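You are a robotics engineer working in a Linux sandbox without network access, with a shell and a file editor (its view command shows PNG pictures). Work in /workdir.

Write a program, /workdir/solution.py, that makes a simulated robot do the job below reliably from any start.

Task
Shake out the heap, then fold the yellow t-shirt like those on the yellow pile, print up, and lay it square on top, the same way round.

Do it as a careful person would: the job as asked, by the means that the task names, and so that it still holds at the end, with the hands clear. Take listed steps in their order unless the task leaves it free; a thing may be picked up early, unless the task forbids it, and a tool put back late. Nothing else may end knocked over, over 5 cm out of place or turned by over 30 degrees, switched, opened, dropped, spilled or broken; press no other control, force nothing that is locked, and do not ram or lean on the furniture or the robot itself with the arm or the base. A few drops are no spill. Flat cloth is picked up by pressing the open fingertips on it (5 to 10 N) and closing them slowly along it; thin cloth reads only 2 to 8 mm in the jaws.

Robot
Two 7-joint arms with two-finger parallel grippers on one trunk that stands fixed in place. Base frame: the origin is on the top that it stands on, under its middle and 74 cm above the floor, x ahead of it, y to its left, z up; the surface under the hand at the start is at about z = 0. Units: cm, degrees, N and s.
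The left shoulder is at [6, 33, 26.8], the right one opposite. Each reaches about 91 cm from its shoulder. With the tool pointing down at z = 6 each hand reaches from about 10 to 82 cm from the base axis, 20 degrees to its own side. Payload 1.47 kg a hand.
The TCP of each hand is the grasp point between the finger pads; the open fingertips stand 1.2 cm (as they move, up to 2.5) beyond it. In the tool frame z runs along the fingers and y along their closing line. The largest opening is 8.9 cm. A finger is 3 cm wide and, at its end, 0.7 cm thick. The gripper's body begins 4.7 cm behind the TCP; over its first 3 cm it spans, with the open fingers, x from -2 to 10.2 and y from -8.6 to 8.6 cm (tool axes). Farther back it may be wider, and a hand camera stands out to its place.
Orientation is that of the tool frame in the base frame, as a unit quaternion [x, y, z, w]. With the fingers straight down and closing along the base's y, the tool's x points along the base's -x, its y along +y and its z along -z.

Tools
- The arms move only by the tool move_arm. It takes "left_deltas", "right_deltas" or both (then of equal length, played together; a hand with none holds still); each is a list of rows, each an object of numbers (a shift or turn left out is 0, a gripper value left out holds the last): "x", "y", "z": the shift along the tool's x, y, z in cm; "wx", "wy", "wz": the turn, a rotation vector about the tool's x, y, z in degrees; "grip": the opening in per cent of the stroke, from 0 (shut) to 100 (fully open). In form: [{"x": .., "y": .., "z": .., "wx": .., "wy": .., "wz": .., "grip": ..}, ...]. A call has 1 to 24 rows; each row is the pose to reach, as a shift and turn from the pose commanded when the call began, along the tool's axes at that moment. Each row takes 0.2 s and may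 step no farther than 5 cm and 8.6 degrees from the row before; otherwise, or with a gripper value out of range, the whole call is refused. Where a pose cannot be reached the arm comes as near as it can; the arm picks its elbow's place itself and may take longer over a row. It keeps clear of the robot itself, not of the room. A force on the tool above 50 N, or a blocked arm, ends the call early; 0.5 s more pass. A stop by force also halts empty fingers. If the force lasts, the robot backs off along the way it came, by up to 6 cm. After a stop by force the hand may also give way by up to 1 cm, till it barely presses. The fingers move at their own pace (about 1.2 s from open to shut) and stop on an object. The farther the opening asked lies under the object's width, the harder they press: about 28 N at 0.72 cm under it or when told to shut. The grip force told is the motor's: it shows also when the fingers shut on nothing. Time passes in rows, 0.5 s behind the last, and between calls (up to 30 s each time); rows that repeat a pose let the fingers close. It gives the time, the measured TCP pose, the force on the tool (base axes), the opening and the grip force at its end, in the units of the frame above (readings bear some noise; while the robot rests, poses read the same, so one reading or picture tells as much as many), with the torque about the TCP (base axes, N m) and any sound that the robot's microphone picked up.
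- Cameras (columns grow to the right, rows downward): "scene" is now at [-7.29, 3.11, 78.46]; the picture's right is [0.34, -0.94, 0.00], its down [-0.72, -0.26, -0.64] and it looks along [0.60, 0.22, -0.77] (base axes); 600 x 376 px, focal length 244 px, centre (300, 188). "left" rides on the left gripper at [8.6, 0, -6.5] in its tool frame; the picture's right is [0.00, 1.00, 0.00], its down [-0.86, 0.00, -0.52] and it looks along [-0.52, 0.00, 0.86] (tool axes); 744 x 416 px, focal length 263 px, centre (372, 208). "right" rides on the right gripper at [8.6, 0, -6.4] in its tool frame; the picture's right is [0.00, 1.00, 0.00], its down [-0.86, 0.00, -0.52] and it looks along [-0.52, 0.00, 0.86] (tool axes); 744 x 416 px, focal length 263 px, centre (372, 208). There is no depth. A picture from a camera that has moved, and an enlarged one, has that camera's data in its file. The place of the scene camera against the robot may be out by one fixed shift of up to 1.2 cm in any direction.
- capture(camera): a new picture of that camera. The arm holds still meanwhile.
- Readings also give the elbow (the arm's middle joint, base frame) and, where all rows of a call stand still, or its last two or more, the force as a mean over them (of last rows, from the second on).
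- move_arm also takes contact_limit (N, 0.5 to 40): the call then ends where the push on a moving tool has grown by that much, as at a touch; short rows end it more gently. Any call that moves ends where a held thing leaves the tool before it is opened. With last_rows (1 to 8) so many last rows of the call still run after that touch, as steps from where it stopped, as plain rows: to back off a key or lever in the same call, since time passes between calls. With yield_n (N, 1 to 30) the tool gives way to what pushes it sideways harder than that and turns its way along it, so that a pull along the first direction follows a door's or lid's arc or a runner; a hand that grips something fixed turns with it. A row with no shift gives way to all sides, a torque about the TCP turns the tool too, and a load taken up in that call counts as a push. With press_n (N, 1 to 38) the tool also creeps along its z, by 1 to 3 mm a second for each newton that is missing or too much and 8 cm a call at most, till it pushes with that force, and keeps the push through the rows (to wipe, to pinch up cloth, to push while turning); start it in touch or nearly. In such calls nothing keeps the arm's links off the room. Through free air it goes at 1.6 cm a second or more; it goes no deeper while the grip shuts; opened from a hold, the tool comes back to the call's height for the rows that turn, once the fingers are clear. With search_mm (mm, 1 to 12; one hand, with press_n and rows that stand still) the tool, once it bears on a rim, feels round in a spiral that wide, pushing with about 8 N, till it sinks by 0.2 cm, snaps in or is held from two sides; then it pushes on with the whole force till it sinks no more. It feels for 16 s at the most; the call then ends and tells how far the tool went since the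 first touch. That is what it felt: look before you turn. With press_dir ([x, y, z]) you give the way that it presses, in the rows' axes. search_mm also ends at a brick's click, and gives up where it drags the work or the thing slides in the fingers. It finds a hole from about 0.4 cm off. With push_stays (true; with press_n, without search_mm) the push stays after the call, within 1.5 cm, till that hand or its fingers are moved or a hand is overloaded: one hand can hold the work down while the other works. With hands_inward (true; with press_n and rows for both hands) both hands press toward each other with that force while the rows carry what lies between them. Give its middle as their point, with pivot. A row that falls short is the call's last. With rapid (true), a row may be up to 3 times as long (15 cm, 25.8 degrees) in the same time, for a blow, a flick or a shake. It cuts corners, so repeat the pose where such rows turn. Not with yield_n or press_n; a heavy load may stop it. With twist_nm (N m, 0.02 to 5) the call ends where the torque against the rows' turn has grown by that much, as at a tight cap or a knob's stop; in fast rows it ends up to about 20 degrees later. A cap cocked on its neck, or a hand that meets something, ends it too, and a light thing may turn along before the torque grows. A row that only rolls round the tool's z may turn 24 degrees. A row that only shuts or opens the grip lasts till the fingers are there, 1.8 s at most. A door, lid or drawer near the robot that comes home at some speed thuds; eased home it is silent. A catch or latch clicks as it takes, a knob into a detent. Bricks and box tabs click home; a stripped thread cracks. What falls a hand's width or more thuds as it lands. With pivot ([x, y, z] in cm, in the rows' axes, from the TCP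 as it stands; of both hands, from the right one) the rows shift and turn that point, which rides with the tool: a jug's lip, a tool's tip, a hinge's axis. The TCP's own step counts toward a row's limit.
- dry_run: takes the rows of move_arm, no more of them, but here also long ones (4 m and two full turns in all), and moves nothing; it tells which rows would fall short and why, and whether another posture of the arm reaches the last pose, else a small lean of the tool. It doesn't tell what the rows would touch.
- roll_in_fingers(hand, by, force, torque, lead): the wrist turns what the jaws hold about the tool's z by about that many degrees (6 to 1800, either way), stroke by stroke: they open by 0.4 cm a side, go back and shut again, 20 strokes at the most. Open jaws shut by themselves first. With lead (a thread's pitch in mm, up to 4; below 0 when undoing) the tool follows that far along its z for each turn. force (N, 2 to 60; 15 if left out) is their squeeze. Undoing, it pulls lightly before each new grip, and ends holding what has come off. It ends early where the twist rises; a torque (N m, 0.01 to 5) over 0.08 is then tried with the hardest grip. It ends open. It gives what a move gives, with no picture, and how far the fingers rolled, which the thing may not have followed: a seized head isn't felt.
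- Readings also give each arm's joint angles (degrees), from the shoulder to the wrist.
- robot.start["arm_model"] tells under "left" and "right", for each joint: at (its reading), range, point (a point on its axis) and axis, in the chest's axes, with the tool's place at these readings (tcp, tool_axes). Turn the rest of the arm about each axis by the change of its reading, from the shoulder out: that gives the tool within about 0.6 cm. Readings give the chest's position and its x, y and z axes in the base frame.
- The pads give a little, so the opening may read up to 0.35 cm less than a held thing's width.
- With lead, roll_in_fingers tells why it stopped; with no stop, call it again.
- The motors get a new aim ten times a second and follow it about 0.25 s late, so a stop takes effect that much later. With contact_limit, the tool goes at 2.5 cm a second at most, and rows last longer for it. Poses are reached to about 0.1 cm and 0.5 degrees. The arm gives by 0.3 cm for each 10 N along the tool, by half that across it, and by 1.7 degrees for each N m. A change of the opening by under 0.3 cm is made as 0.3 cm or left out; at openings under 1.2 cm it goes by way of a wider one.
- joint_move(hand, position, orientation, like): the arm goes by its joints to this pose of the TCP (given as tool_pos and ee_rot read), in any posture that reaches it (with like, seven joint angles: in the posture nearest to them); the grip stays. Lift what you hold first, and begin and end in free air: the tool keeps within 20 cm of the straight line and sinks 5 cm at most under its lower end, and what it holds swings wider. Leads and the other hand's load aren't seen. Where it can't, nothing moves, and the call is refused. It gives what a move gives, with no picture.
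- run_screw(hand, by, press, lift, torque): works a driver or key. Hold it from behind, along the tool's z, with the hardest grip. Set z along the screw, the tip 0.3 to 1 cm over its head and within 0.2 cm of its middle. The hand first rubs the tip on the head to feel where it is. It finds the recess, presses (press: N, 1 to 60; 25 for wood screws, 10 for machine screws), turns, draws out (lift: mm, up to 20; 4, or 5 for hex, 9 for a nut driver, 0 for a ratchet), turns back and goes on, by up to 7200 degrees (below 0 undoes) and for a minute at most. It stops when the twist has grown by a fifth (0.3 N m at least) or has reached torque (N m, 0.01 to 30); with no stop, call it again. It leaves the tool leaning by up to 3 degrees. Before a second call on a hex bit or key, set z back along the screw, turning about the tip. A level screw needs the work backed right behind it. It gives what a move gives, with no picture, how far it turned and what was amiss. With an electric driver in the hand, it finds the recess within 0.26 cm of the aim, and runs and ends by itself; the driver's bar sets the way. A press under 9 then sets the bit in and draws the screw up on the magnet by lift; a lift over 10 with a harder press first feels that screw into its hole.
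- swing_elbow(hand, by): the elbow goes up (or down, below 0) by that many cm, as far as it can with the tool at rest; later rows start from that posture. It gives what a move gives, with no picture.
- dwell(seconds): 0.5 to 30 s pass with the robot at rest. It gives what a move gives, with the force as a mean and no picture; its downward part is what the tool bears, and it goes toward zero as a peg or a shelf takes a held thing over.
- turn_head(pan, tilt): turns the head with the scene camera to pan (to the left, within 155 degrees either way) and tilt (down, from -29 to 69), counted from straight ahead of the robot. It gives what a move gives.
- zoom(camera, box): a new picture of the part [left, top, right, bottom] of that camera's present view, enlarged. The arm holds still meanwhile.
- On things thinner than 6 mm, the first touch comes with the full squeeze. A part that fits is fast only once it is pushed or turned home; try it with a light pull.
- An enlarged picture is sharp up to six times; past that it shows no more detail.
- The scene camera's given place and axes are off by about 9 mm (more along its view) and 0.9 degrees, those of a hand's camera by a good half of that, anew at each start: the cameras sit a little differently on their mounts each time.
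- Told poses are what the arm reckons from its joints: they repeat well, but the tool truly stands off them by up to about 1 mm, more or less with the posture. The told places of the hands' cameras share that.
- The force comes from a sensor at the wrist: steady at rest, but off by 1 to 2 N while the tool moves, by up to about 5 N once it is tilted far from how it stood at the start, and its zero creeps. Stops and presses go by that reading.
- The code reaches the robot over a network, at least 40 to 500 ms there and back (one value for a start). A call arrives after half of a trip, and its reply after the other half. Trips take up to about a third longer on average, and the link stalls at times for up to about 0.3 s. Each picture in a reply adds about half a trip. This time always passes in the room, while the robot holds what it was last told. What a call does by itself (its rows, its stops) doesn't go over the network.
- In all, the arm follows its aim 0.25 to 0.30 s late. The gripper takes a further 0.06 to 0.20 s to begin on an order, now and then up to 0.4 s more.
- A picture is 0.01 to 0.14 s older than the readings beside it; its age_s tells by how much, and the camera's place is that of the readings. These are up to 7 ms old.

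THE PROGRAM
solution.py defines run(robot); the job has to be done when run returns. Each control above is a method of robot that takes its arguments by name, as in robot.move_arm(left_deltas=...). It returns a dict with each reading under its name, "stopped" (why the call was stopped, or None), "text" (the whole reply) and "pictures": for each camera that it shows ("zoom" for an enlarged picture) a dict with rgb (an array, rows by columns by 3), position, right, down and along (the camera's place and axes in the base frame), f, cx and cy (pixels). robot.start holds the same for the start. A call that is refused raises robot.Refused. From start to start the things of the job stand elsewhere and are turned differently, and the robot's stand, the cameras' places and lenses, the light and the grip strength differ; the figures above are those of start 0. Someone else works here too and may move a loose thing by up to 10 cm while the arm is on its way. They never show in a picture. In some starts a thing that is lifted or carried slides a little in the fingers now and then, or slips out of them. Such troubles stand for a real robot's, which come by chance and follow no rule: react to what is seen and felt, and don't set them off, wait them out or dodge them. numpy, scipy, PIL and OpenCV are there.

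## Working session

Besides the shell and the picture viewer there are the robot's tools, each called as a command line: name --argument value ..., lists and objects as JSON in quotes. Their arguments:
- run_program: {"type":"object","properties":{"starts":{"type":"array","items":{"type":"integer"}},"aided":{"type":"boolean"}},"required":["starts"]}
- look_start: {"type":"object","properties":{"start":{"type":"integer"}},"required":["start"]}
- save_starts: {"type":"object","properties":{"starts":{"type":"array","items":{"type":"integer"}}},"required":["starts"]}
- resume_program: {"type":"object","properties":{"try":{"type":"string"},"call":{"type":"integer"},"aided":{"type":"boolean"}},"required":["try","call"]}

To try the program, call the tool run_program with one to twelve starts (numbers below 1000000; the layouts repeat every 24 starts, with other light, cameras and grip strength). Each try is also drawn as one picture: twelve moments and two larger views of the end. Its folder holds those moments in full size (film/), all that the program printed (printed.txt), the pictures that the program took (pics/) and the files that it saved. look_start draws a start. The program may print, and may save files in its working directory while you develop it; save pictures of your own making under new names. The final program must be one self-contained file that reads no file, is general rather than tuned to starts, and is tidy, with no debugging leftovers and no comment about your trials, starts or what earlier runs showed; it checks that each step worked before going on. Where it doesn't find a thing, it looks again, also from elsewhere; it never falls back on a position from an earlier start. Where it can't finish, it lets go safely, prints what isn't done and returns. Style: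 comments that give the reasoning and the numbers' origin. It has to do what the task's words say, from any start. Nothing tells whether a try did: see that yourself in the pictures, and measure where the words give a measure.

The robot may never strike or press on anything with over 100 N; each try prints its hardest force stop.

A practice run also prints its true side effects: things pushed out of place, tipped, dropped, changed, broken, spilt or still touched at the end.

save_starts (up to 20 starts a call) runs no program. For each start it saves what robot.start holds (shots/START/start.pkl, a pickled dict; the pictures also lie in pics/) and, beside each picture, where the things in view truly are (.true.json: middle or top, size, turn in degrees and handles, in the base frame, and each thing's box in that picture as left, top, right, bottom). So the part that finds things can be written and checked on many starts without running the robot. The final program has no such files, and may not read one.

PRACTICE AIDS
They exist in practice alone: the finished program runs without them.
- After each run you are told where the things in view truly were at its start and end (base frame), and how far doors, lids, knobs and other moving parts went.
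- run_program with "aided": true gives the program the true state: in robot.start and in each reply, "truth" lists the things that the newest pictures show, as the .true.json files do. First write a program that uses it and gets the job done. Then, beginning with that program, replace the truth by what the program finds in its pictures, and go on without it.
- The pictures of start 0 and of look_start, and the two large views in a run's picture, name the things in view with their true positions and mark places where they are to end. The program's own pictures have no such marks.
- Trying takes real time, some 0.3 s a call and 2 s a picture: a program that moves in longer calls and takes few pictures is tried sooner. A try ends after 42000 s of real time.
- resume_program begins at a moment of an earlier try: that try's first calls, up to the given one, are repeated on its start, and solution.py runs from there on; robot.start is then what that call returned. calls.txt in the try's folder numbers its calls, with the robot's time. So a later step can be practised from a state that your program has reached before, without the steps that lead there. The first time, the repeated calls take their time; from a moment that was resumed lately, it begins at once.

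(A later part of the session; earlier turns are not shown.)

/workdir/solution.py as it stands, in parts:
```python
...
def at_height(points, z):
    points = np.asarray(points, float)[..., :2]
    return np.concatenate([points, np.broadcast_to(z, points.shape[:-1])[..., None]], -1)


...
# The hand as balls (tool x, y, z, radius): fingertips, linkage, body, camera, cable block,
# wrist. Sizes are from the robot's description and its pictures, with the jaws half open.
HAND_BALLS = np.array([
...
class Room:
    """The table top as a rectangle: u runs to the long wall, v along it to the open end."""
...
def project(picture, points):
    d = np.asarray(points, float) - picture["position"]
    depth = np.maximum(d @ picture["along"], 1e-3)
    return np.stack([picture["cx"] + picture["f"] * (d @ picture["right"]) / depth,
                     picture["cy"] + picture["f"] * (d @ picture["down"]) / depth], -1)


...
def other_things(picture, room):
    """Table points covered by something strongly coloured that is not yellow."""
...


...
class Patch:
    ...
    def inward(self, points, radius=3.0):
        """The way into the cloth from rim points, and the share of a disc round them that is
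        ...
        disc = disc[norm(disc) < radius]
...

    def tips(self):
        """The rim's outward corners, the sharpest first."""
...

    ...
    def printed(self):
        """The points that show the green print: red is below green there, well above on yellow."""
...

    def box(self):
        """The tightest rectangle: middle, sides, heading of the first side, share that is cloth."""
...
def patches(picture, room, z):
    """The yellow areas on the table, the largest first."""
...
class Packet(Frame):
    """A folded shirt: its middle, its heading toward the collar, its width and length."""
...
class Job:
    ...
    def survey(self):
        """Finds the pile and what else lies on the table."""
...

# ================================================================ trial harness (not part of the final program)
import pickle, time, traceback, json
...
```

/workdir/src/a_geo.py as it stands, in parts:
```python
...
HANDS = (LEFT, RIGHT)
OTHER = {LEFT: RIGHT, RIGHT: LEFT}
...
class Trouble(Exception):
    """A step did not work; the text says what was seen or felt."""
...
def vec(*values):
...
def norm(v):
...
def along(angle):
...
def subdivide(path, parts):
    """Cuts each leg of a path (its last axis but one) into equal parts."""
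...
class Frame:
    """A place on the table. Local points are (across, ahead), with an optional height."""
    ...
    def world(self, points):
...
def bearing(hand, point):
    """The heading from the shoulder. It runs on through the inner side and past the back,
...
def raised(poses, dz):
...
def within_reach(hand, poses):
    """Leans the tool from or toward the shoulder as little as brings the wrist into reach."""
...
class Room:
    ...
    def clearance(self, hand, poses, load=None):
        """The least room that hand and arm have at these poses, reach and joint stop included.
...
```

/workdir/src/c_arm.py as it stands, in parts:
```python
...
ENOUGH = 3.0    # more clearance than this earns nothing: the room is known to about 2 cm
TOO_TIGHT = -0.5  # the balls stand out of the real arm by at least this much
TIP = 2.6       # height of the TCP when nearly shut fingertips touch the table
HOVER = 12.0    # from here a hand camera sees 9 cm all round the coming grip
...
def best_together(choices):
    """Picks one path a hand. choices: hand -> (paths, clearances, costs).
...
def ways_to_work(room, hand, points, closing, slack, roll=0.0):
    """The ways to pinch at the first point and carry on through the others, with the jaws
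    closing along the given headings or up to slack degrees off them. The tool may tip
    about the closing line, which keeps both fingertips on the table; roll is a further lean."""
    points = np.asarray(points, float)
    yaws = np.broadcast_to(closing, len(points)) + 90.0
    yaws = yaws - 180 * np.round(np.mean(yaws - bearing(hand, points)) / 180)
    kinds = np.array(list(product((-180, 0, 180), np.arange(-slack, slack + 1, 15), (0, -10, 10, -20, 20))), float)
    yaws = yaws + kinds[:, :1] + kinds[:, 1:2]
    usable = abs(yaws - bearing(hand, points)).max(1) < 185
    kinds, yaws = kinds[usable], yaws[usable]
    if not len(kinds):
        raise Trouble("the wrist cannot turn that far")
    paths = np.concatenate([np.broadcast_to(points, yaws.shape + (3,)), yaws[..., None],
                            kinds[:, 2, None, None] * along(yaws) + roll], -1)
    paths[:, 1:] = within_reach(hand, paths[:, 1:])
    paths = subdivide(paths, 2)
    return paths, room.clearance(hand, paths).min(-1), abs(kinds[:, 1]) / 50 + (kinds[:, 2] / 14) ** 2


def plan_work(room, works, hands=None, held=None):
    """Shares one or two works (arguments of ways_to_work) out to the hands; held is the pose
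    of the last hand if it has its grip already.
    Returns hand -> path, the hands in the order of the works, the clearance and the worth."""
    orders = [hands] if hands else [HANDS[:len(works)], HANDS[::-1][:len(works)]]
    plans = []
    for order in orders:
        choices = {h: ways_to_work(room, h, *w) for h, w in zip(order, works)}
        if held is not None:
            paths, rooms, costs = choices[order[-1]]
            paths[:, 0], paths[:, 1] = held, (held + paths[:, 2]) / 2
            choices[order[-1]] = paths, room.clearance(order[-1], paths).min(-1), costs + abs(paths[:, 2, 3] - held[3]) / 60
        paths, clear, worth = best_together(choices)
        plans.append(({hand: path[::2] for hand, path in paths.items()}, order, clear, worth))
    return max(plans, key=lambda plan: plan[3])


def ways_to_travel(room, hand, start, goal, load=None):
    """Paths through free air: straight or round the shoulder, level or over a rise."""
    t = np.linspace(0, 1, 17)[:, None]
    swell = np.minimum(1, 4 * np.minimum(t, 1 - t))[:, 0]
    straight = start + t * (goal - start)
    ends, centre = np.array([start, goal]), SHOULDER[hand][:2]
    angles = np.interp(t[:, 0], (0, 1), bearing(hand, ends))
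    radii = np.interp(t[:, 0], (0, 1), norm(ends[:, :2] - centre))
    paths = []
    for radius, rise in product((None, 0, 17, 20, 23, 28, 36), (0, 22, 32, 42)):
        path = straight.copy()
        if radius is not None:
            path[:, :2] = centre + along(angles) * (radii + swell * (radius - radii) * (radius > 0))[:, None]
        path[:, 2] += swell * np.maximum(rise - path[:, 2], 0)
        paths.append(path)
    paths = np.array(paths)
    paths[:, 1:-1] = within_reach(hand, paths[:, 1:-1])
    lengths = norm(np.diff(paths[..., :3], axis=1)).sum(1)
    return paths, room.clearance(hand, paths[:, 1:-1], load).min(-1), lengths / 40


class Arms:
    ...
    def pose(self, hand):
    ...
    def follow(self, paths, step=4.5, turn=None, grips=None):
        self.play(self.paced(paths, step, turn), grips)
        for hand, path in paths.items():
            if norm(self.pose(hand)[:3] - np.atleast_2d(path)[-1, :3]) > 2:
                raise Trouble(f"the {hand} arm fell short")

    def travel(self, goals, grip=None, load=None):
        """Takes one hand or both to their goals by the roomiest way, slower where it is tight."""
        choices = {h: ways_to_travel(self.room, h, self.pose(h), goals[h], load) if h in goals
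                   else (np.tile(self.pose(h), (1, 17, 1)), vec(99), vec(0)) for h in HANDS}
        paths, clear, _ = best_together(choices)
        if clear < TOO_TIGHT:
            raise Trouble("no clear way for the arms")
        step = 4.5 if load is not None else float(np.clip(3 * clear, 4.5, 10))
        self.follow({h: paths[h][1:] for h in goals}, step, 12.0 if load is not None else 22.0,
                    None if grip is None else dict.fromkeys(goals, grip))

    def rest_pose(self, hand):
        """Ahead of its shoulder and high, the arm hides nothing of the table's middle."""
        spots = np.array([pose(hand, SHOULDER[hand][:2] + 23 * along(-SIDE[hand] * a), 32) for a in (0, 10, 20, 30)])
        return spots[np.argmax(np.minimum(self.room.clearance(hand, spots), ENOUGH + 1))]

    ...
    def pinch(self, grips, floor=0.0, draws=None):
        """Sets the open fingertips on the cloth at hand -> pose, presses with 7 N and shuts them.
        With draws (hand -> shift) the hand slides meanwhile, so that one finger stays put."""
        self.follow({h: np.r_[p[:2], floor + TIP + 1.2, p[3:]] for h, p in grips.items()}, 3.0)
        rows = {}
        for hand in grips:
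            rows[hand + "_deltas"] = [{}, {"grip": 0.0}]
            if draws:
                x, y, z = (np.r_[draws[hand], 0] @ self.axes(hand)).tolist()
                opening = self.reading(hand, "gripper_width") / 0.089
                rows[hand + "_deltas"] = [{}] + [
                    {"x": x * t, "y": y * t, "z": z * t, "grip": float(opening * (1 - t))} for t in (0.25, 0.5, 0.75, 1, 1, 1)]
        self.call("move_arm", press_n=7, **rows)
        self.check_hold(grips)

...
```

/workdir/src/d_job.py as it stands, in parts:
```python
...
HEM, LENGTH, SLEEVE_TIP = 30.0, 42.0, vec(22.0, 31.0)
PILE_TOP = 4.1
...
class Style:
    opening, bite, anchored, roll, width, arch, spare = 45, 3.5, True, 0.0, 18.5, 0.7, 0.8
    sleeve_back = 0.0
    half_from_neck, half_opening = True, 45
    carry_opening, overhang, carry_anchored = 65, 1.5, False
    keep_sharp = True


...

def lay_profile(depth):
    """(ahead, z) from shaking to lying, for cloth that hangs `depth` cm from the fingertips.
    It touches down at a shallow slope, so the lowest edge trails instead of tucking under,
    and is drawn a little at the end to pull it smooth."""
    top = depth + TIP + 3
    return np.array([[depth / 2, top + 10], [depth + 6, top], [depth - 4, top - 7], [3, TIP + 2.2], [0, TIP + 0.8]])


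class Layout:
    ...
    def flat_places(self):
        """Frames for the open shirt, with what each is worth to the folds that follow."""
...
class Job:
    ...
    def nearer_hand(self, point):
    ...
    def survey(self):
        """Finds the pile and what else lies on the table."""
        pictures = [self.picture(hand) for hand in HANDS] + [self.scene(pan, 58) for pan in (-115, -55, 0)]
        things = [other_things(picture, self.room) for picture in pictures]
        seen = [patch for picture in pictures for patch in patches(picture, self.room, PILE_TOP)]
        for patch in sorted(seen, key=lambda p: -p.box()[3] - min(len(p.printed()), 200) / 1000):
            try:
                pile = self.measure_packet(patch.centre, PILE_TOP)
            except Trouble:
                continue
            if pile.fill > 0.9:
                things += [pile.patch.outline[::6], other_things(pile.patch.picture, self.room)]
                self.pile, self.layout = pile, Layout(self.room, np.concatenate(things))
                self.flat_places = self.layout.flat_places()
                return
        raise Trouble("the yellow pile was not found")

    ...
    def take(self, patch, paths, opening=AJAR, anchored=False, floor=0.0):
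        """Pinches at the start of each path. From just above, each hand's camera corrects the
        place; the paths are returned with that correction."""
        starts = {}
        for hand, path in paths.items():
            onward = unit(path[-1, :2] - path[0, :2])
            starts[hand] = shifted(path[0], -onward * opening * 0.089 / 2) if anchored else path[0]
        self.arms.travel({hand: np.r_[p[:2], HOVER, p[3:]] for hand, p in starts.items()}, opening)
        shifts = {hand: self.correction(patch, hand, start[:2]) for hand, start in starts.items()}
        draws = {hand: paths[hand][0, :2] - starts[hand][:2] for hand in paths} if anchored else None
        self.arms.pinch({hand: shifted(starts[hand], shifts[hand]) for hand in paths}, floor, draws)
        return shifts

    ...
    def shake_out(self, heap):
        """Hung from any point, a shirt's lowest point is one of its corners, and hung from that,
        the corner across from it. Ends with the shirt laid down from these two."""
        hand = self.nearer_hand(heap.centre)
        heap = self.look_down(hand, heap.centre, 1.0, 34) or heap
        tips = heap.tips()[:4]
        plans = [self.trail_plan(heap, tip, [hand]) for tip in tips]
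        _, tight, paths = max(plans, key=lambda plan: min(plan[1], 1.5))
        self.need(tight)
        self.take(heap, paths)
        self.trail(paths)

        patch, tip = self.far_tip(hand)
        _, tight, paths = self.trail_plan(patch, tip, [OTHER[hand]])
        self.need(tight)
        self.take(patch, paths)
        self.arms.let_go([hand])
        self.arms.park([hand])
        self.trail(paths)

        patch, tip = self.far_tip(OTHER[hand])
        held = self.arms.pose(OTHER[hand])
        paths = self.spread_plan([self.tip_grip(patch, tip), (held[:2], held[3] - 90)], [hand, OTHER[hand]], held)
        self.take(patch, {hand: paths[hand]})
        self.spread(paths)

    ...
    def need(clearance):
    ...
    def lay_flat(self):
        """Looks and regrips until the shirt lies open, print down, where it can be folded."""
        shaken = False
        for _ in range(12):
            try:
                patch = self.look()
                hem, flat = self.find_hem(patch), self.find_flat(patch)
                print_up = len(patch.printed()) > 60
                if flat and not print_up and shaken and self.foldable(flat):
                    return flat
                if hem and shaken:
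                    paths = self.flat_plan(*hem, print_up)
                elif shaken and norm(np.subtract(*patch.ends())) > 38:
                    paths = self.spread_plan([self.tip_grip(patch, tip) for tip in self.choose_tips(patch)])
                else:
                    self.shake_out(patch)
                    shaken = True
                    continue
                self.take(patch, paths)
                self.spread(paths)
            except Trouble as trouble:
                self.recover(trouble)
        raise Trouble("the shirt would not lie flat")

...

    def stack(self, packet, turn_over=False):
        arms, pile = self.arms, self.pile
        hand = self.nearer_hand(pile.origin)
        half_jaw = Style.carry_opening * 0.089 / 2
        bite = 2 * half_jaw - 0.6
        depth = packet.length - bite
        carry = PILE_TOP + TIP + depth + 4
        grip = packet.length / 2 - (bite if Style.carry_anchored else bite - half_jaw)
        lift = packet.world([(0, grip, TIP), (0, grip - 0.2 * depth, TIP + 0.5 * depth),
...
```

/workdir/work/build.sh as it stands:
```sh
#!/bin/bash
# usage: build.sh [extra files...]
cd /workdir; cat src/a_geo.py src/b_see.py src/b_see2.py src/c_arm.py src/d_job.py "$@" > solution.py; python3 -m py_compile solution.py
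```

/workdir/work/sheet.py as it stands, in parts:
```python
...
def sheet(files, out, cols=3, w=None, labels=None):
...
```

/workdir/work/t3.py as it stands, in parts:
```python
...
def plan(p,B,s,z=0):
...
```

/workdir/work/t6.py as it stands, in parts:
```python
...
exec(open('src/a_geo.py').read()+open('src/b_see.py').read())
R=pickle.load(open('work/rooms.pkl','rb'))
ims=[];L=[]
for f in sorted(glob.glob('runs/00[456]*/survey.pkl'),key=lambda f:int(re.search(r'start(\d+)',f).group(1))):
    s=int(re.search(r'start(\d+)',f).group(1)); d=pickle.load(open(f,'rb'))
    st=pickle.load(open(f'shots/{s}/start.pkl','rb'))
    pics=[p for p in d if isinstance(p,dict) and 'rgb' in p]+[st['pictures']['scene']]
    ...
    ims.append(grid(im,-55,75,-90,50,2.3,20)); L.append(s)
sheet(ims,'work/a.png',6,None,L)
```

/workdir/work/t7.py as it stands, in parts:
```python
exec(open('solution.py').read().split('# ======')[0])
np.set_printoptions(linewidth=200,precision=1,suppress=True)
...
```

```bash
cd /workdir; python3 - <<'EOF'
p='src/c_arm.py'; s=open(p).read()
s=s.replace('''    for radius, rise in product((None, 0, 17, 20, 23, 28, 36), (0, 22, 32, 42)):
        path = straight.copy()
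        if radius is not None:
            path[:, :2] = centre + along(angles) * (radii + swell * (radius - radii) * (radius > 0))[:, None]
''','''    rounds = [(None, 0), (0, 0), (15, -15), (17, -12), (19, -8), (20, 0), (22, 0), (28, 0), (36, 0)]
    for (radius, lean), rise in product(rounds, (0, 22, 32, 42, 50)):
        path = straight.copy()
        if radius is not None:
            path[:, :2] = centre + along(angles) * (radii + swell * (radius - radii) * (radius > 0))[:, None]
            path[:, 4:] += along(angles) * (lean * swell)[:, None]
''')
old=s[s.index('    def travel(self'):s.index('    def rest_pose')]
new='''    def route(self, starts, goals, load):
        choices = {h: ways_to_travel(self.room, h, starts[h], goals[h], load) if h in goals
                   else (np.tile(starts[h], (1, 17, 1)), vec(99), vec(0)) for h in HANDS}
        paths, clear, _ = best_together(choices)
        return {hand: paths[hand][1:] for hand in goals}, clear

    def travel(self, goals, grip=None, load=None):
        """Takes one hand or both to their goals by the roomiest way, slower where it is tight."""
        starts = {hand: self.pose(hand) for hand in HANDS}
        plans = [[self.route(starts, goals, load)]]
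        if len(goals) == 2 and plans[0][0][1] < 1:
            plans += [[self.route(starts, {h: goals[h]}, load),
                       self.route({**starts, h: goals[h]}, {OTHER[h]: goals[OTHER[h]]}, load)] for h in HANDS]
        legs = max(plans, key=lambda legs: min(clear for _, clear in legs) - 0.3 * len(legs))
        if min(clear for _, clear in legs) < TOO_TIGHT:
            raise Trouble("no clear way for the arms")
        for paths, clear in legs:
            step, turn = (float(np.clip(3 * clear, 4.5, 10)), 22.0) if load is None else (4.0, 12.0)
            self.follow(paths, step, turn, None if grip is None else dict.fromkeys(paths, grip))

'''
s=s.replace(old,new); open(p,'w').write(s)
p='src/d_job.py'; s=open(p).read()
old=s[s.index('    def stack(self'):s.index('        self.need(tight)\n        shift = self.take(packet.patch')]
new='''    def stack_plan(self, packet, length, turn_over=False):
        """The hand, its way up from the packet's collar end, and its way down onto the pile."""
        pile, hand = self.pile, self.nearer_hand(self.pile.origin)
        half_jaw = Style.carry_opening * 0.089 / 2
        bite = 2 * half_jaw - 0.6
        depth = length - bite
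        carry = PILE_TOP + TIP + depth + 4
        grip = length / 2 - (bite if Style.carry_anchored else bite - half_jaw)
        lift = packet.world([(0, grip, TIP), (0, grip - 0.2 * depth, TIP + 0.5 * depth),
                             (0, grip - 0.6 * depth, TIP + 0.95 * depth), (0, grip - 0.8 * depth, carry)])
        end = length / 2 - bite + 0.5
        back, top = end - depth - Style.overhang, PILE_TOP + TIP
        lay = pile.world([(0, back - 2, carry), (0, back, top + depth), (0, back + 0.5 * depth, top + 0.7 * depth),
                          (0, end - 2.5, top + 3), (0, end, top + 0.5)])

        def best(points, yaw, leans):
            yaw = pose(hand, points.mean(0), 0, yaw)[3]
            paths = np.array([np.c_[points, np.tile(np.r_[yaw, lean], (len(points), 1))] for lean in leans])
            paths[:, 1:] = within_reach(hand, paths[:, 1:])
            rooms = self.room.clearance(hand, subdivide(paths, 2)).min(-1)
            worths = np.minimum(rooms, ENOUGH) + 4 * np.minimum(rooms - 1, 0) - (norm(leans) / 14) ** 2
            return max(zip(worths, rooms, paths), key=lambda option: option[0])

        plans = []
        for flip, turn in product((90, -90), (0, 10, -10, 20, -20, 30, -30)):
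            yaw = packet.angle + flip + turn
            up = best(lift, yaw, np.outer((0, 10, -10, 20, -20), along(yaw)))
            down = best(lay, pile.angle + flip + turn + 180 * turn_over,
                        np.outer((0, -6, 6, -12, -20), along(bearing(hand, lay[-1]))))
            plans.append((min(up[0], down[0]) - abs(turn) / 15, min(up[1], down[1]), hand, up[2], down[2]))
        return max(plans, key=lambda plan: plan[0])

    def stack(self, packet, turn_over=False):
        arms = self.arms
        _, tight, hand, up, down = self.stack_plan(packet, packet.length, turn_over)
        load = [(k * 5, d, 4.5) for k in (1, -1) for d in (8, 16)]
'''
s=s.replace(old,new)
s=s.replace('''                self.flat_places = self.layout.flat_places()
''','''                self.flat_places = [(worth + 0.5 * self.stack_plan(*packet_of(frame))[0], frame)
                                    for worth, frame in self.layout.flat_places()]
''')
s=s.replace('''def lay_profile(''','''def packet_of(shirt):
    if Style.half_from_neck:
        return Frame(shirt.world((0, LENGTH / 4)), shirt.angle + 180), LENGTH / 2, False
    return Frame(shirt.world((0, 3 * LENGTH / 4)), shirt.angle), LENGTH / 2, True


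def lay_profile(''')
open(p,'w').write(s)
EOF
work/build.sh src/y_log.py src/z10.py; cat > work/all.sh <<'EOF'
#!/bin/bash
cd /workdir; export OMP_NUM_THREADS=1
python3 work/mock.py $(seq 0 11) > /tmp/m1.txt 2>&1 &  python3 work/mock.py $(seq 12 23) > /tmp/m2.txt 2>&1; wait
cat /tmp/m1.txt /tmp/m2.txt | grep -v "at call" | cut -c1-160 | tr '\n' '|' | sed 's/---/\n/g'
EOF
chmod +x work/all.sh; work/all.sh
```

```text
 0|packet 18.8 21.7 1.01|done|   clock 164 cpu 6.2 needs 4.2 3.7 3.1 2.7 3.2 2.2 6.1 3.2 5.1|
 1|packet 18.8 21.7 1.0|done|   clock 176 cpu 5.7 needs 2.7 4.1 0.2 1.5 2.9 2.9 2.8 1.6 8.4|
 2|packet 18.8 21.6 1.0|done|   clock 167 cpu 5.3 needs 3.4 3.2 3.4 2.2 2.7 4.2 2.6 2.5 3.5|
 3|packet 18.8 21.7 1.0|done|   clock 174 cpu 5.6 needs 4.4 2.9 0.7 1.3 3.0 3.9 6.2 2.5 5.2|
 4|packet 18.8 21.7 1.0|done|   clock 175 cpu 5.2 needs 2.3 3.4 1.3 1.0 2.2 1.5 1.2 2.5 3.3|
 5|failed: Trouble('no clear way for the arms')|   clock 105 cpu 5.1 needs 3.4 3.2 3.5 1.0 2.7 1.6|
 6|packet 18.7 21.7 1.01|done|   clock 176 cpu 4.7 needs 3.6 3.4 1.0 1.9 1.6 4.3 3.7 2.5 6.2|
 7|packet 18.8 21.6 1.01|done|   clock 169 cpu 5.0 needs 3.4 3.2 4.9 1.2 3.6 4.4 3.1 1.8 3.7|
 8|packet 18.8 21.6 1.01|done|   clock 170 cpu 5.2 needs 3.4 3.1 2.1 3.2 2.8 1.9 1.8 2.5 0.9|
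 9|packet 18.8 21.7 1.0|done|   clock 174 cpu 5.6 needs 3.2 3.8 0.9 -0.2 2.8 2.0 1.6 2.5 2.2|
 10|packet 18.8 21.7 1.0|done|   clock 175 cpu 5.3 needs 3.9 4.1 0.3 1.6 2.4 1.1 2.0 2.5 2.7|
 11|packet 18.8 21.7 1.0|done|   clock 162 cpu 5.2 needs 2.4 3.2 2.0 3.0 2.8 5.1 4.4 2.5 6.4|
 12|packet 18.8 21.7 1.0|done|   clock 169 cpu 6.1 needs 4.2 3.2 1.2 3.0 3.2 4.6 3.6 2.3 3.0|
 13|packet 18.8 21.7 1.01|done|   clock 170 cpu 4.6 needs 3.9 3.2 0.9 2.4 0.1 0.8 3.0 3.2 4.1|
 14|packet 18.8 21.7 1.0|done|   clock 183 cpu 5.6 needs 4.2 3.8 2.5 2.4 1.5 3.1 1.8 2.5 3.9|
 15|packet 18.8 21.7 1.0|done|   clock 179 cpu 5.2 needs 2.7 3.4 1.3 0.8 1.8 2.7 2.5 1.2 5.5|
 16|packet 18.8 21.7 1.0|done|   clock 169 cpu 5.1 needs 3.1 3.2 1.9 1.5 0.6 3.1 2.7 2.5 3.7|
 17|packet 18.8 21.7 1.0|done|   clock 170 cpu 5.5 needs 3.4 3.2 3.0 4.1 0.7 1.5 3.6 2.5 2.8|
 18|packet 18.8 21.7 1.0|done|   clock 170 cpu 5.1 needs 3.4 3.2 3.0 2.8 2.8 5.9 3.0 2.5 3.7|
 19|packet 18.7 21.7 1.01|done|   clock 166 cpu 5.1 needs 3.4 3.2 3.0 2.6 2.8 2.9 2.4 2.5 2.3|
 20|packet 18.8 21.7 1.0|done|   clock 171 cpu 5.5 needs 3.4 3.2 4.5 1.6 3.6 4.2 4.8 1.0 4.6|
 21|packet 18.8 21.7 1.0|done|   clock 174 cpu 5.5 needs 2.0 3.4 0.8 2.3 1.8 1.1 1.9 2.5 2.9|
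 22|packet 18.8 21.7 1.0|done|   clock 162 cpu 5.5 needs 3.4 3.2 3.3 3.1 2.8 5.2 2.5 2.5 1.9|
 23|packet 18.8 21.6 1.01|done|   clock 174 cpu 5.3 needs 3.4 2.4 1.0 2.6 2.7 1.9 2.7 2.5 6.4|
```

```bash
cd /workdir; python3 - <<'EOF'
p='src/c_arm.py'; s=open(p).read()
s=s.replace('''    paths = subdivide(paths, 2)
    return paths, room''','''    paths = np.concatenate([subdivide(paths, 2), raised(paths[:, :1], HOVER - TIP)], 1)  # the approach counts too
    return paths, room''')
s=s.replace("paths[:, 0], paths[:, 1] = held, (held + paths[:, 2]) / 2","paths[:, 0], paths[:, 1], paths[:, -1] = held, (held + paths[:, 2]) / 2, held")
s=s.replace("{hand: path[::2] for hand, path in paths.items()}","{hand: path[:-1:2] for hand, path in paths.items()}")
s=s.replace('''        self.follow({h: np.r_[p[:2], floor + TIP + 1.2, p[3:]] for h, p in grips.items()}, 3.0)''',
'''        self.follow({h: [np.r_[p[:2], floor + TIP + z, p[3:]] for z in (3.5, 1.2)] for h, p in grips.items()}, 3.5)''')
s=s.replace("np.atleast_2d(path)[-1, :3]","np.atleast_2d(path)[-1][:3]")
open(p,'w').write(s)
p='src/d_job.py'; s=open(p).read()
s=s.replace("self.arms.travel({hand: np.r_[p[:2], HOVER, p[3:]] for hand, p in starts.items()}, opening)","self.arms.travel({hand: raised(path[0], HOVER - TIP) for hand, path in paths.items()}, opening)")
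open(p,'w').write(s)
EOF
work/build.sh src/y_log.py src/z10.py; work/all.sh; cut -c1-140 /tmp/mock/1/log.txt | sed -n 20,75p
```

```text
 0|packet 18.8 21.7 1.01|done|   clock 164 cpu 5.4 needs 4.2 3.7 3.1 2.7 3.2 2.2 5.8 3.2 5.1|
 1|packet 18.8 21.7 1.0|done|   clock 176 cpu 4.9 needs 2.7 4.1 0.2 1.5 2.9 2.9 2.2 1.6 8.4|
 2|packet 18.8 21.6 1.01|done|   clock 167 cpu 4.7 needs 3.4 3.2 3.4 2.2 2.7 4.2 2.6 2.5 3.5|
 3|packet 18.8 21.7 1.0|done|   clock 174 cpu 4.8 needs 4.4 2.9 0.7 1.3 3.0 3.9 5.4 2.5 5.2|
 4|packet 18.8 21.7 1.01|done|   clock 174 cpu 4.6 needs 2.3 3.4 1.3 1.0 2.8 2.9 1.7 2.5 3.3|
 5|packet 18.8 21.7 1.0|done|   clock 164 cpu 4.5 needs 3.4 3.2 3.5 1.0 2.7 1.6 2.8 2.5 6.9|
 6|packet 18.7 21.7 1.01|done|   clock 176 cpu 4.6 needs 3.6 3.4 1.0 1.9 1.6 4.3 3.3 2.5 6.2|
 7|packet 18.8 21.6 1.01|done|   clock 168 cpu 4.7 needs 3.4 3.2 4.9 1.2 3.6 4.4 2.2 1.8 3.7|
 8|packet 18.8 21.6 1.0|done|   clock 170 cpu 4.6 needs 3.4 3.1 2.1 3.2 2.8 2.0 1.8 2.5 0.9|
 9|packet 18.8 21.7 1.0|done|   clock 174 cpu 4.6 needs 3.2 3.8 0.9 -0.2 2.8 2.0 1.6 2.5 2.2|
 10|packet 18.8 21.7 1.0|done|   clock 174 cpu 4.8 needs 3.9 4.1 0.3 1.6 1.8 3.2 3.1 2.0 2.7|
 11|packet 18.8 21.7 1.0|done|   clock 162 cpu 4.8 needs 2.4 3.2 2.0 3.0 2.8 5.1 4.4 2.5 6.4|
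 12|packet 18.8 21.7 1.0|done|   clock 169 cpu 5.5 needs 4.2 3.2 1.2 3.0 3.2 3.7 3.6 2.3 3.0|
 13|packet 18.8 21.7 1.0|done|   clock 169 cpu 4.6 needs 3.9 3.2 0.9 2.4 0.1 0.8 2.7 2.3 4.1|
 14|packet 18.8 21.7 1.0|done|   clock 173 cpu 4.8 needs 4.2 3.8 2.5 2.4 2.8 0.5 4.2 2.5 3.9|
 15|packet 18.8 21.7 1.0|done|   clock 178 cpu 4.9 needs 2.7 3.4 1.3 0.8 1.8 2.5 2.6 1.2 5.5|
 16|packet 18.8 21.7 1.0|done|   clock 168 cpu 4.8 needs 3.1 3.2 1.9 1.5 0.6 3.1 2.7 2.5 3.7|
 17|packet 18.8 21.7 1.0|done|   clock 169 cpu 4.5 needs 3.4 3.2 3.0 4.1 0.7 1.5 3.6 2.4 2.8|
 18|packet 18.8 21.7 1.0|done|   clock 170 cpu 4.8 needs 3.4 3.2 3.0 2.8 2.8 5.9 3.0 2.5 3.7|
 19|packet 18.7 21.7 1.01|done|   clock 166 cpu 4.6 needs 3.4 3.2 3.0 2.6 2.8 2.9 2.4 2.5 2.3|
 20|packet 18.8 21.7 1.0|done|   clock 169 cpu 4.7 needs 3.4 3.2 4.5 1.6 3.6 2.8 4.8 1.0 4.6|
 21|packet 18.8 21.7 1.01|done|   clock 173 cpu 4.7 needs 2.0 3.4 0.8 2.3 2.6 2.5 1.1 2.2 3.7|
 22|packet 18.8 21.7 1.0|done|   clock 162 cpu 4.8 needs 3.4 3.2 3.3 3.1 2.8 5.2 2.5 2.5 1.9|
 23|packet 18.8 21.6 1.01|done|   clock 174 cpu 4.7 needs 3.4 2.4 1.0 2.6 2.7 1.9 2.1 2.5 6.4|places [(np.float64(0.9), -180, [31.0, 5.0]), (np.float64(2.5), -165, [32.0, 5.0]), (np.float64(1.0), -150, [29.0, 10.0]), (np.float64(3.5),
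[13 t=12.8 r=3] move {'rapid': True} L 11 [29.0, 33.0, 32.0, 0.0, 0.0, 0.0] w 4.0 F [-0.0, -0.0, 0.0] el [13.0, -33.0, -49.8] j [0, 0, 0, 0,
>> lay_flat
>> look
[14] pic 7 scene TRUE [[42.5, -2.7, 0.1], [41.5, -1.8, 0.1], [40.4, -0.8, 0.1], [42.3, 0.3, 0.1]] [43.6, -3.6, 0.1] 0 1
[15] pic 8 zoom TRUE [[42.5, -2.7, 0.1], [41.5, -1.8, 0.1], [40.4, -0.8, 0.1], [42.3, 0.3, 0.1]] [43.6, -3.6, 0.1] 0 1
   own hem None tips [[32.5, -0.5], [38.4, -14.0], [54.5, -2.7], [42.8, 7.3], [49.2, -12.1]] area 308.4 print 0
   local [[0.3, 0.6], [-0.3, -0.6], [-1.0, -1.9], [-2.5, -0.4]] [0.9, 1.9]
>> shake_out
>> look_down
[16 t=14.4 r=3] move {'rapid': True} R 4 [46.9, -0.9, 27.8, 40.0, 0.0, 0.0] w 4.0 F [-0.0, 0.0, 0.0] el [-13.4, 27.2, -55.1] j [0, 0, 0, 0, 
[17] pic 9 right TRUE [[42.5, -2.7, 0.1], [41.5, -1.8, 0.1], [40.4, -0.8, 0.1], [42.3, 0.3, 0.1]] [43.6, -3.6, 0.1] 0 1
   need 2.7
>> take
[18 t=15.7 r=3] move {'rapid': True} R 3 [34.3, -1.0, 12.0, 64.0, 0.0, 0.0] w 4.0 F [-0.0, 0.0, 0.0] el [-9.9, 28.6, -56.0] j [0, 0, 0, 0, 0
[19] pic 10 right TRUE [[42.5, -2.7, 0.1], [41.5, -1.8, 0.1], [40.4, -0.8, 0.1], [42.3, 0.3, 0.1]] [43.6, -3.6, 0.1] 0 1
   realign [34.3, -0.9] [0.0, 0.0] 1.0
[20 t=17.1 r=3] move  R 3 [34.3, -1.0, 3.8, 63.9, 0.0, 0.0] w 4.0 F [-0.0, 0.0, 0.0] el [-13.5, 24.5, -54.3] j [0, 0, 0, 0, 0, 0, 0] 
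[21 t=19.3 r=3] move {'press_n': 7} R 2 [34.3, -1.0, 2.7, 63.9, 0.0, 0.0] w 0.4 F [-0.0, 0.0, 0.0] el [-14.1, 23.8, -54.0] j [0, 0, 0, 0, 0,
>> trail
[22 t=21.1 r=3] move {'rapid': True} R 6 [34.0, 10.0, 66.0, 72.3, 21.9, 33.5] w 0.4 F [-0.0, 0.0, -0.0] el [-8.0, 29.9, -56.4] j [0, 0, 0, 0
[23 t=23.3 r=3] move {'rapid': True} R 8 [34.0, 10.0, 66.0, 72.3, 21.7, 33.5] w 0.4 F [-0.0, 0.0, -0.0] el [-8.0, 29.9, -56.4] j [0, 0, 0, 0
[24 t=24.5 r=3] move {'rapid': True} R 3 [34.0, 28.0, 57.0, 80.7, 18.8, 40.9] w 0.4 F [-0.0, 0.0, -0.0] el [-11.3, 21.5, -53.8] j [0, 0, 0, 
[25 t=28.3 r=3] move  R 16 [34.1, -26.0, 12.0, 29.4, 0.1, 0.0] w 0.4 F [-0.0, 0.0, 0.0] el [2.2, 35.0, -55.4] j [0, 0, 0, 0, 0, 0, 0] 
>> look
[26] pic 11 scene TRUE [[35.1, -25.0, 0.1], [36.1, -24.0, 0.1], [37.1, -23.0, 0.1], [38.1, -25.0, 0.1]] [34.1, -26.0, 0.1] 0 1
[27] pic 12 zoom TRUE [[35.1, -25.0, 0.1], [36.1, -24.0, 0.1], [37.1, -23.0, 0.1], [38.1, -25.0, 0.1]] [34.1, -26.0, 0.1] 0 1
   need 4.1
>> take
[28 t=30.6 r=3] move {'rapid': True} L 8 [30.8, 17.8, 12.0, -164.1, 0.0, 0.0] w 4.0 F [0.0, -0.0, 0.0] el [0.9, -37.2, -55.5] j [0, 0, 0, 0,
[29] pic 13 left TRUE [[35.1, -25.0, 0.1], [36.1, -24.0, 0.1], [37.1, -23.0, 0.1], [38.1, -25.0, 0.1]] [34.1, -26.0, 0.1] 0 1
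   realign [30.9, 17.8] [0.0, 0.0] 1.0
[30 t=31.9 r=3] move  L 3 [30.8, 17.8, 3.8, -164.3, 0.0, 0.0] w 4.0 F [0.0, -0.0, 0.0] el [-6.4, -32.7, -56.6] j [0, 0, 0, 0, 0, 0, 0] 
[31 t=34.1 r=3] move {'press_n': 7} L 2 [30.8, 17.8, 2.7, -164.3, 0.0, 0.0] w 0.4 F [0.0, -0.0, 0.0] el [-7.7, -32.0, -56.5] j [0, 0, 0, 0, 
[32 t=36.1 r=3] move  R 7 [34.1, -26.0, 21.0, 29.4, 0.1, 0.0] w 4.0 F [-0.0, 0.0, -0.0] el [6.5, 36.1, -53.7] j [0, 0, 0, 0, 0, 0, 0] 
[33 t=37.1 r=3] move {'rapid': True} R 2 [28.7, -29.0, 32.0, 10.0, 0.0, -0.1] w 4.0 F [0.0, 0.0, -0.0] el [12.7, 36.3, -49.8] j [0, 0, 0, 0,
>> trail
[34 t=38.9 r=3] move {'rapid': True} L 6 [26.2, 2.2, 66.0, -189.4, 16.4, -25.1] w 0.4 F [0.0, -0.0, -0.0] el [-3.7, -36.5, -56.3] j [0, 0, 0
[35 t=41.1 r=3] move {'rapid': True} L 8 [26.2, 2.2, 66.0, -189.5, 16.5, -25.1] w 0.4 F [0.0, -0.0, -0.0] el [-3.7, -36.5, -56.3] j [0, 0, 0
[36 t=42.4 r=3] move {'rapid': True} L 3 [21.5, -15.2, 57.0, -204.7, 7.7, -23.8] w 0.4 F [0.0, -0.0, -0.0] el [-7.3, -28.8, -56.3] j [0, 0, 
[37 t=46.1 r=3] move  L 16 [35.5, 37.0, 12.0, -125.0, 0.0, -0.0] w 0.4 F [-0.0, -0.0, 0.0] el [1.2, -32.0, -55.7] j [0, 0, 0, 0, 0, 0, 0] 
>> look
[38] pic 14 scene TRUE [[34.3, 36.3, 0.1], [33.1, 35.6, 0.1], [31.9, 34.9, 0.1], [31.4, 37.0, 0.1]] [35.5, 37.0, 0.1] 0 1
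[39] pic 15 zoom TRUE [[34.3, 36.3, 0.1], [33.1, 35.6, 0.1], [31.9, 34.9, 0.1], [31.4, 37.0, 0.1]] [35.5, 37.0, 0.1] 0 1
>> spread_plan
   need 0.2
<< spread_plan [[35.5, 37.0, 12.0, -125.0, 0.0, -0.0], [56.0, 10.3, 3.4, -140.8, 0.0, 0.0]] [[25.0, -4.5, 2.6, 166.7, 0.0, 0.0], [33.0, -29.
>> take
[40 t=48.5 r=4] move {'rapid': True} R 8 [25.0, -4.5, 12.0, 166.7, 0.0, 0.0] w 4.0 F [0.0, 0.0, -0.0] el [-4.7, 35.0, -56.5] j [0, 0, 0, 0, 
[41] pic 16 right TRUE [[34.3, 36.3, 0.1], [33.1, 35.6, 0.1], [31.9, 34.9, 0.1], [31.4, 37.0, 0.1]] [35.5, 37.0, 0.1] 0 1
   realign [25.0, -4.5] [0.0, 0.0] 1.0
[42 t=49.9 r=4] move  R 3 [25.0, -4.5, 3.8, 166.7, 0.0, 0.0] w 4.0 F [0.0, 0.0, 0.0] el [-8.8, 28.8, -56.2] j [0, 0, 0, 0, 0, 0, 0] 
[43 t=52.1 r=4] move {'press_n': 7} R 2 [25.0, -4.5, 2.7, 166.7, 0.0, 0.0] w 0.4 F [0.0, 0.0, 0.0] el [-9.4, 27.8, -55.9] j [0, 0, 0, 0, 0, 
>> spread
[44 t=53.9 r=4] move {'rapid': True} L 6 [40.0, 17.8, 50.6, -140.8, 0.0, -0.0] w 0.4 F [-0.0, -0.0, -0.0] el [-6.0, -33.0, -56.6] j [0, 0, 0
[45 t=54.6 r=4] move  L 1 [40.7, 18.9, 50.6, -140.7, 0.0, -0.0] w 0.4 F [-0.0, -0.0, -0.0] el [-6.1, -32.9, -56.6] j [0, 0, 0, 0, 0, 0, 0] R
```

```bash
cd /workdir; cat > work/t8.py <<'EOF'
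import glob,pickle,re,sys,time
sys.path.insert(0,'work'); from sheet import *
exec(open('solution.py').read().split('# ======')[0])
R=pickle.load(open('work/rooms.pkl','rb'))
for f in sorted(glob.glob('runs/00[456]*/survey.pkl'),key=lambda f:int(re.search(r'start(\d+)',f).group(1))):
    s=int(re.search(r'start(\d+)',f).group(1)); d=pickle.load(open(f,'rb')); room=Room(*R[s])
    st=pickle.load(open(f'shots/{s}/start.pkl','rb')); out=[]; th=[]
    for p in [p for p in d if isinstance(p,dict) and 'rgb' in p]+list(st['pictures'].values()):
        th.append(other_things(p,room))
        for q in patches(p,room,4.1):
            if q.box()[3]>0.87 and not q.cut and q.area>300:
                try: k=Packet(q); out.append((k.origin.round().tolist(),round(k.angle),round(float(k.width),1),round(float(k.length),1),round(float(k.fill),2),len(q.printed())))
                except Trouble: out.append(('no print',q.centre.round().tolist(),round(float(q.box()[3]),2),len(q.printed())))
    th=np.concatenate(th); c=th[(th[:,0]>5)&(abs(th[:,1])<32)]
    print(s,out[:2],'things',len(th),'central',len(c),c[:3].tolist())
ims=[]
for d in sorted(glob.glob('runs/009_*')):
    s=int(re.search(r'start(\d+)',d).group(1)); room=Room(*R[s])
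    for f in [sorted(glob.glob(d+'/p*.pkl'))[0]]:
        p=pickle.load(open(f,'rb')); q=patches(p,room,1)[0]; im=p['rgb'][...,::-1].copy()
        for i,t in enumerate(q.tips()[:4]): cv2.putText(im,str(i),tuple(project(p,at_height(t,1)).astype(int)),0,0.7,(0,0,255),2)
        for t in q.printed(): cv2.circle(im,tuple(project(p,at_height(t,1)).astype(int)),1,(255,0,0))
        ims.append(im[:300,200:550])
sheet(ims,'work/a.png',5)
EOF
python3 work/t8.py | cut -c1-230
```

```text
0 [([34.0, -39.0], 0, 17.9, 21.5, 0.94, 107), ([34.0, -38.0], 0, 17.9, 21.9, 0.94, 107)] things 137 central 0 []
1 [([-30.0, -37.0], -57, 17.5, 21.3, 0.94, 111), ([-30.0, -38.0], -58, 17.4, 21.4, 0.93, 109)] things 106 central 0 []
2 [] things 177 central 0 []
3 [([-26.0, -44.0], -24, 17.8, 21.3, 0.94, 114), ([-27.0, -43.0], -25, 17.3, 20.9, 0.95, 111)] things 90 central 0 []
4 [([-20.0, -39.0], -43, 17.9, 21.6, 0.94, 119), ([-20.0, -38.0], -44, 17.8, 21.8, 0.93, 112)] things 82 central 0 []
5 [] things 179 central 0 []
6 [([-30.0, -41.0], -58, 17.6, 21.1, 0.94, 114), ([-31.0, -41.0], -58, 17.4, 21.2, 0.93, 113)] things 90 central 0 []
7 [] things 213 central 0 []
8 [([-20.0, -40.0], -29, 18.2, 21.7, 0.94, 114), ([-21.0, -40.0], -29, 18.1, 21.5, 0.94, 114)] things 43 central 0 []
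9 [([-25.0, -36.0], -49, 17.6, 21.4, 0.94, 118), ([-24.0, -37.0], -49, 17.6, 21.7, 0.94, 118)] things 41 central 0 []
10 [([-21.0, -39.0], -47, 17.8, 21.3, 0.94, 121), ([-20.0, -38.0], -47, 17.4, 21.3, 0.94, 116)] things 123 central 0 []
11 [] things 181 central 0 []
12 [([-25.0, -35.0], -36, 18.0, 21.9, 0.93, 113), ([-24.0, -35.0], -36, 17.9, 21.8, 0.94, 118)] things 147 central 0 []
13 [] things 110 central 0 []
14 [([-24.0, -35.0], -46, 17.7, 21.3, 0.94, 122), ([-24.0, -34.0], -47, 17.4, 21.4, 0.94, 114)] things 102 central 0 []
15 [([-27.0, -40.0], -76, 17.7, 21.8, 0.94, 111), ([-28.0, -42.0], -75, 17.8, 22.0, 0.93, 108)] things 84 central 0 []
16 [] things 171 central 0 []
17 [] things 185 central 0 []
18 [] things 10 central 0 []
19 [] things 228 central 0 []
20 [] things 213 central 0 []
21 [([-27.0, -44.0], -46, 18.1, 21.5, 0.94, 114), ([-26.0, -44.0], -46, 17.6, 21.4, 0.94, 111)] things 86 central 0 []
22 [] things 181 central 0 []
23 [([-32.0, -40.0], -30, 18.0, 21.6, 0.93, 122), ([-33.0, -40.0], -30, 17.7, 21.3, 0.93, 114)] things 179 central 0 []
```

View /workdir/work/a.png

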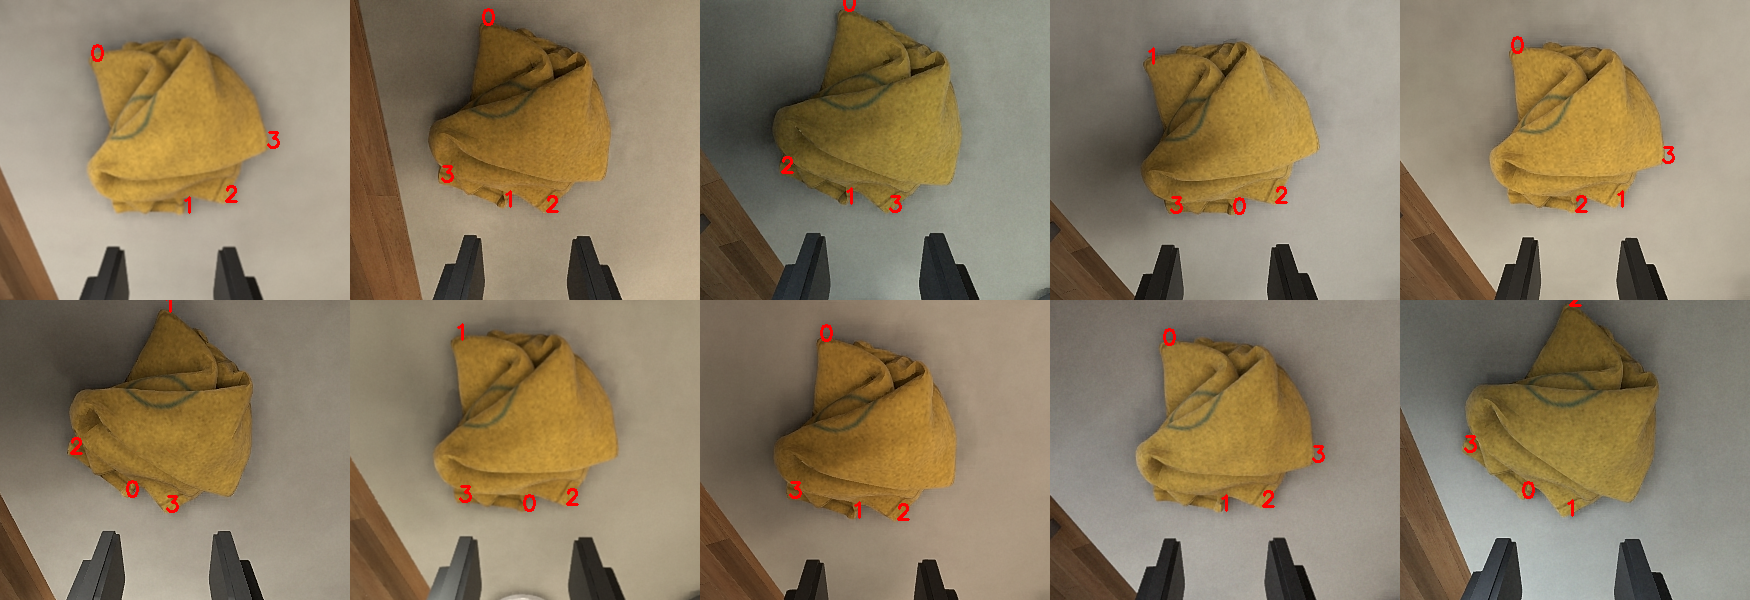

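```bash
cd /workdir; python3 - <<'EOF'
p='src/d_job.py'; s=open(p).read()
s=s.replace("tips = heap.tips()[:4]","tips = sorted(heap.tips(), key=lambda tip: heap.inward(tip, 6.0)[1])[:3]")
s=s.replace("print_up = len(patch.printed()) > 60","print_up = len(patch.printed()) > 20")
s=s.replace("45, 3.5, True, 0.0, 18.5, 0.7, 0.8","45, 3.5, True, 0.0, 18.0, 0.7, 0.8")
open(p,'w').write(s)
EOF
work/build.sh src/y_log.py src/z10.py; python3 work/mock.py 0 13 4
```

```text
--- 0
flat at call 84
folded at call 114
packet 18.8 21.7 1.01
done
   clock 165 cpu 4.7 needs 4.2 3.7 3.1 2.7 3.2 2.2 5.8 2.9 5.1
--- 13
flat at call 85
folded at call 115
packet 18.8 21.7 1.0
done
   clock 169 cpu 4.0 needs 3.9 3.2 0.9 2.4 0.1 0.8 2.7 2.3 4.1
--- 4
flat at call 84
folded at call 114
packet 18.8 21.7 1.01
done
   clock 175 cpu 4.4 needs 2.3 3.4 1.3 1.0 2.8 2.6 1.7 3.1 3.3
```

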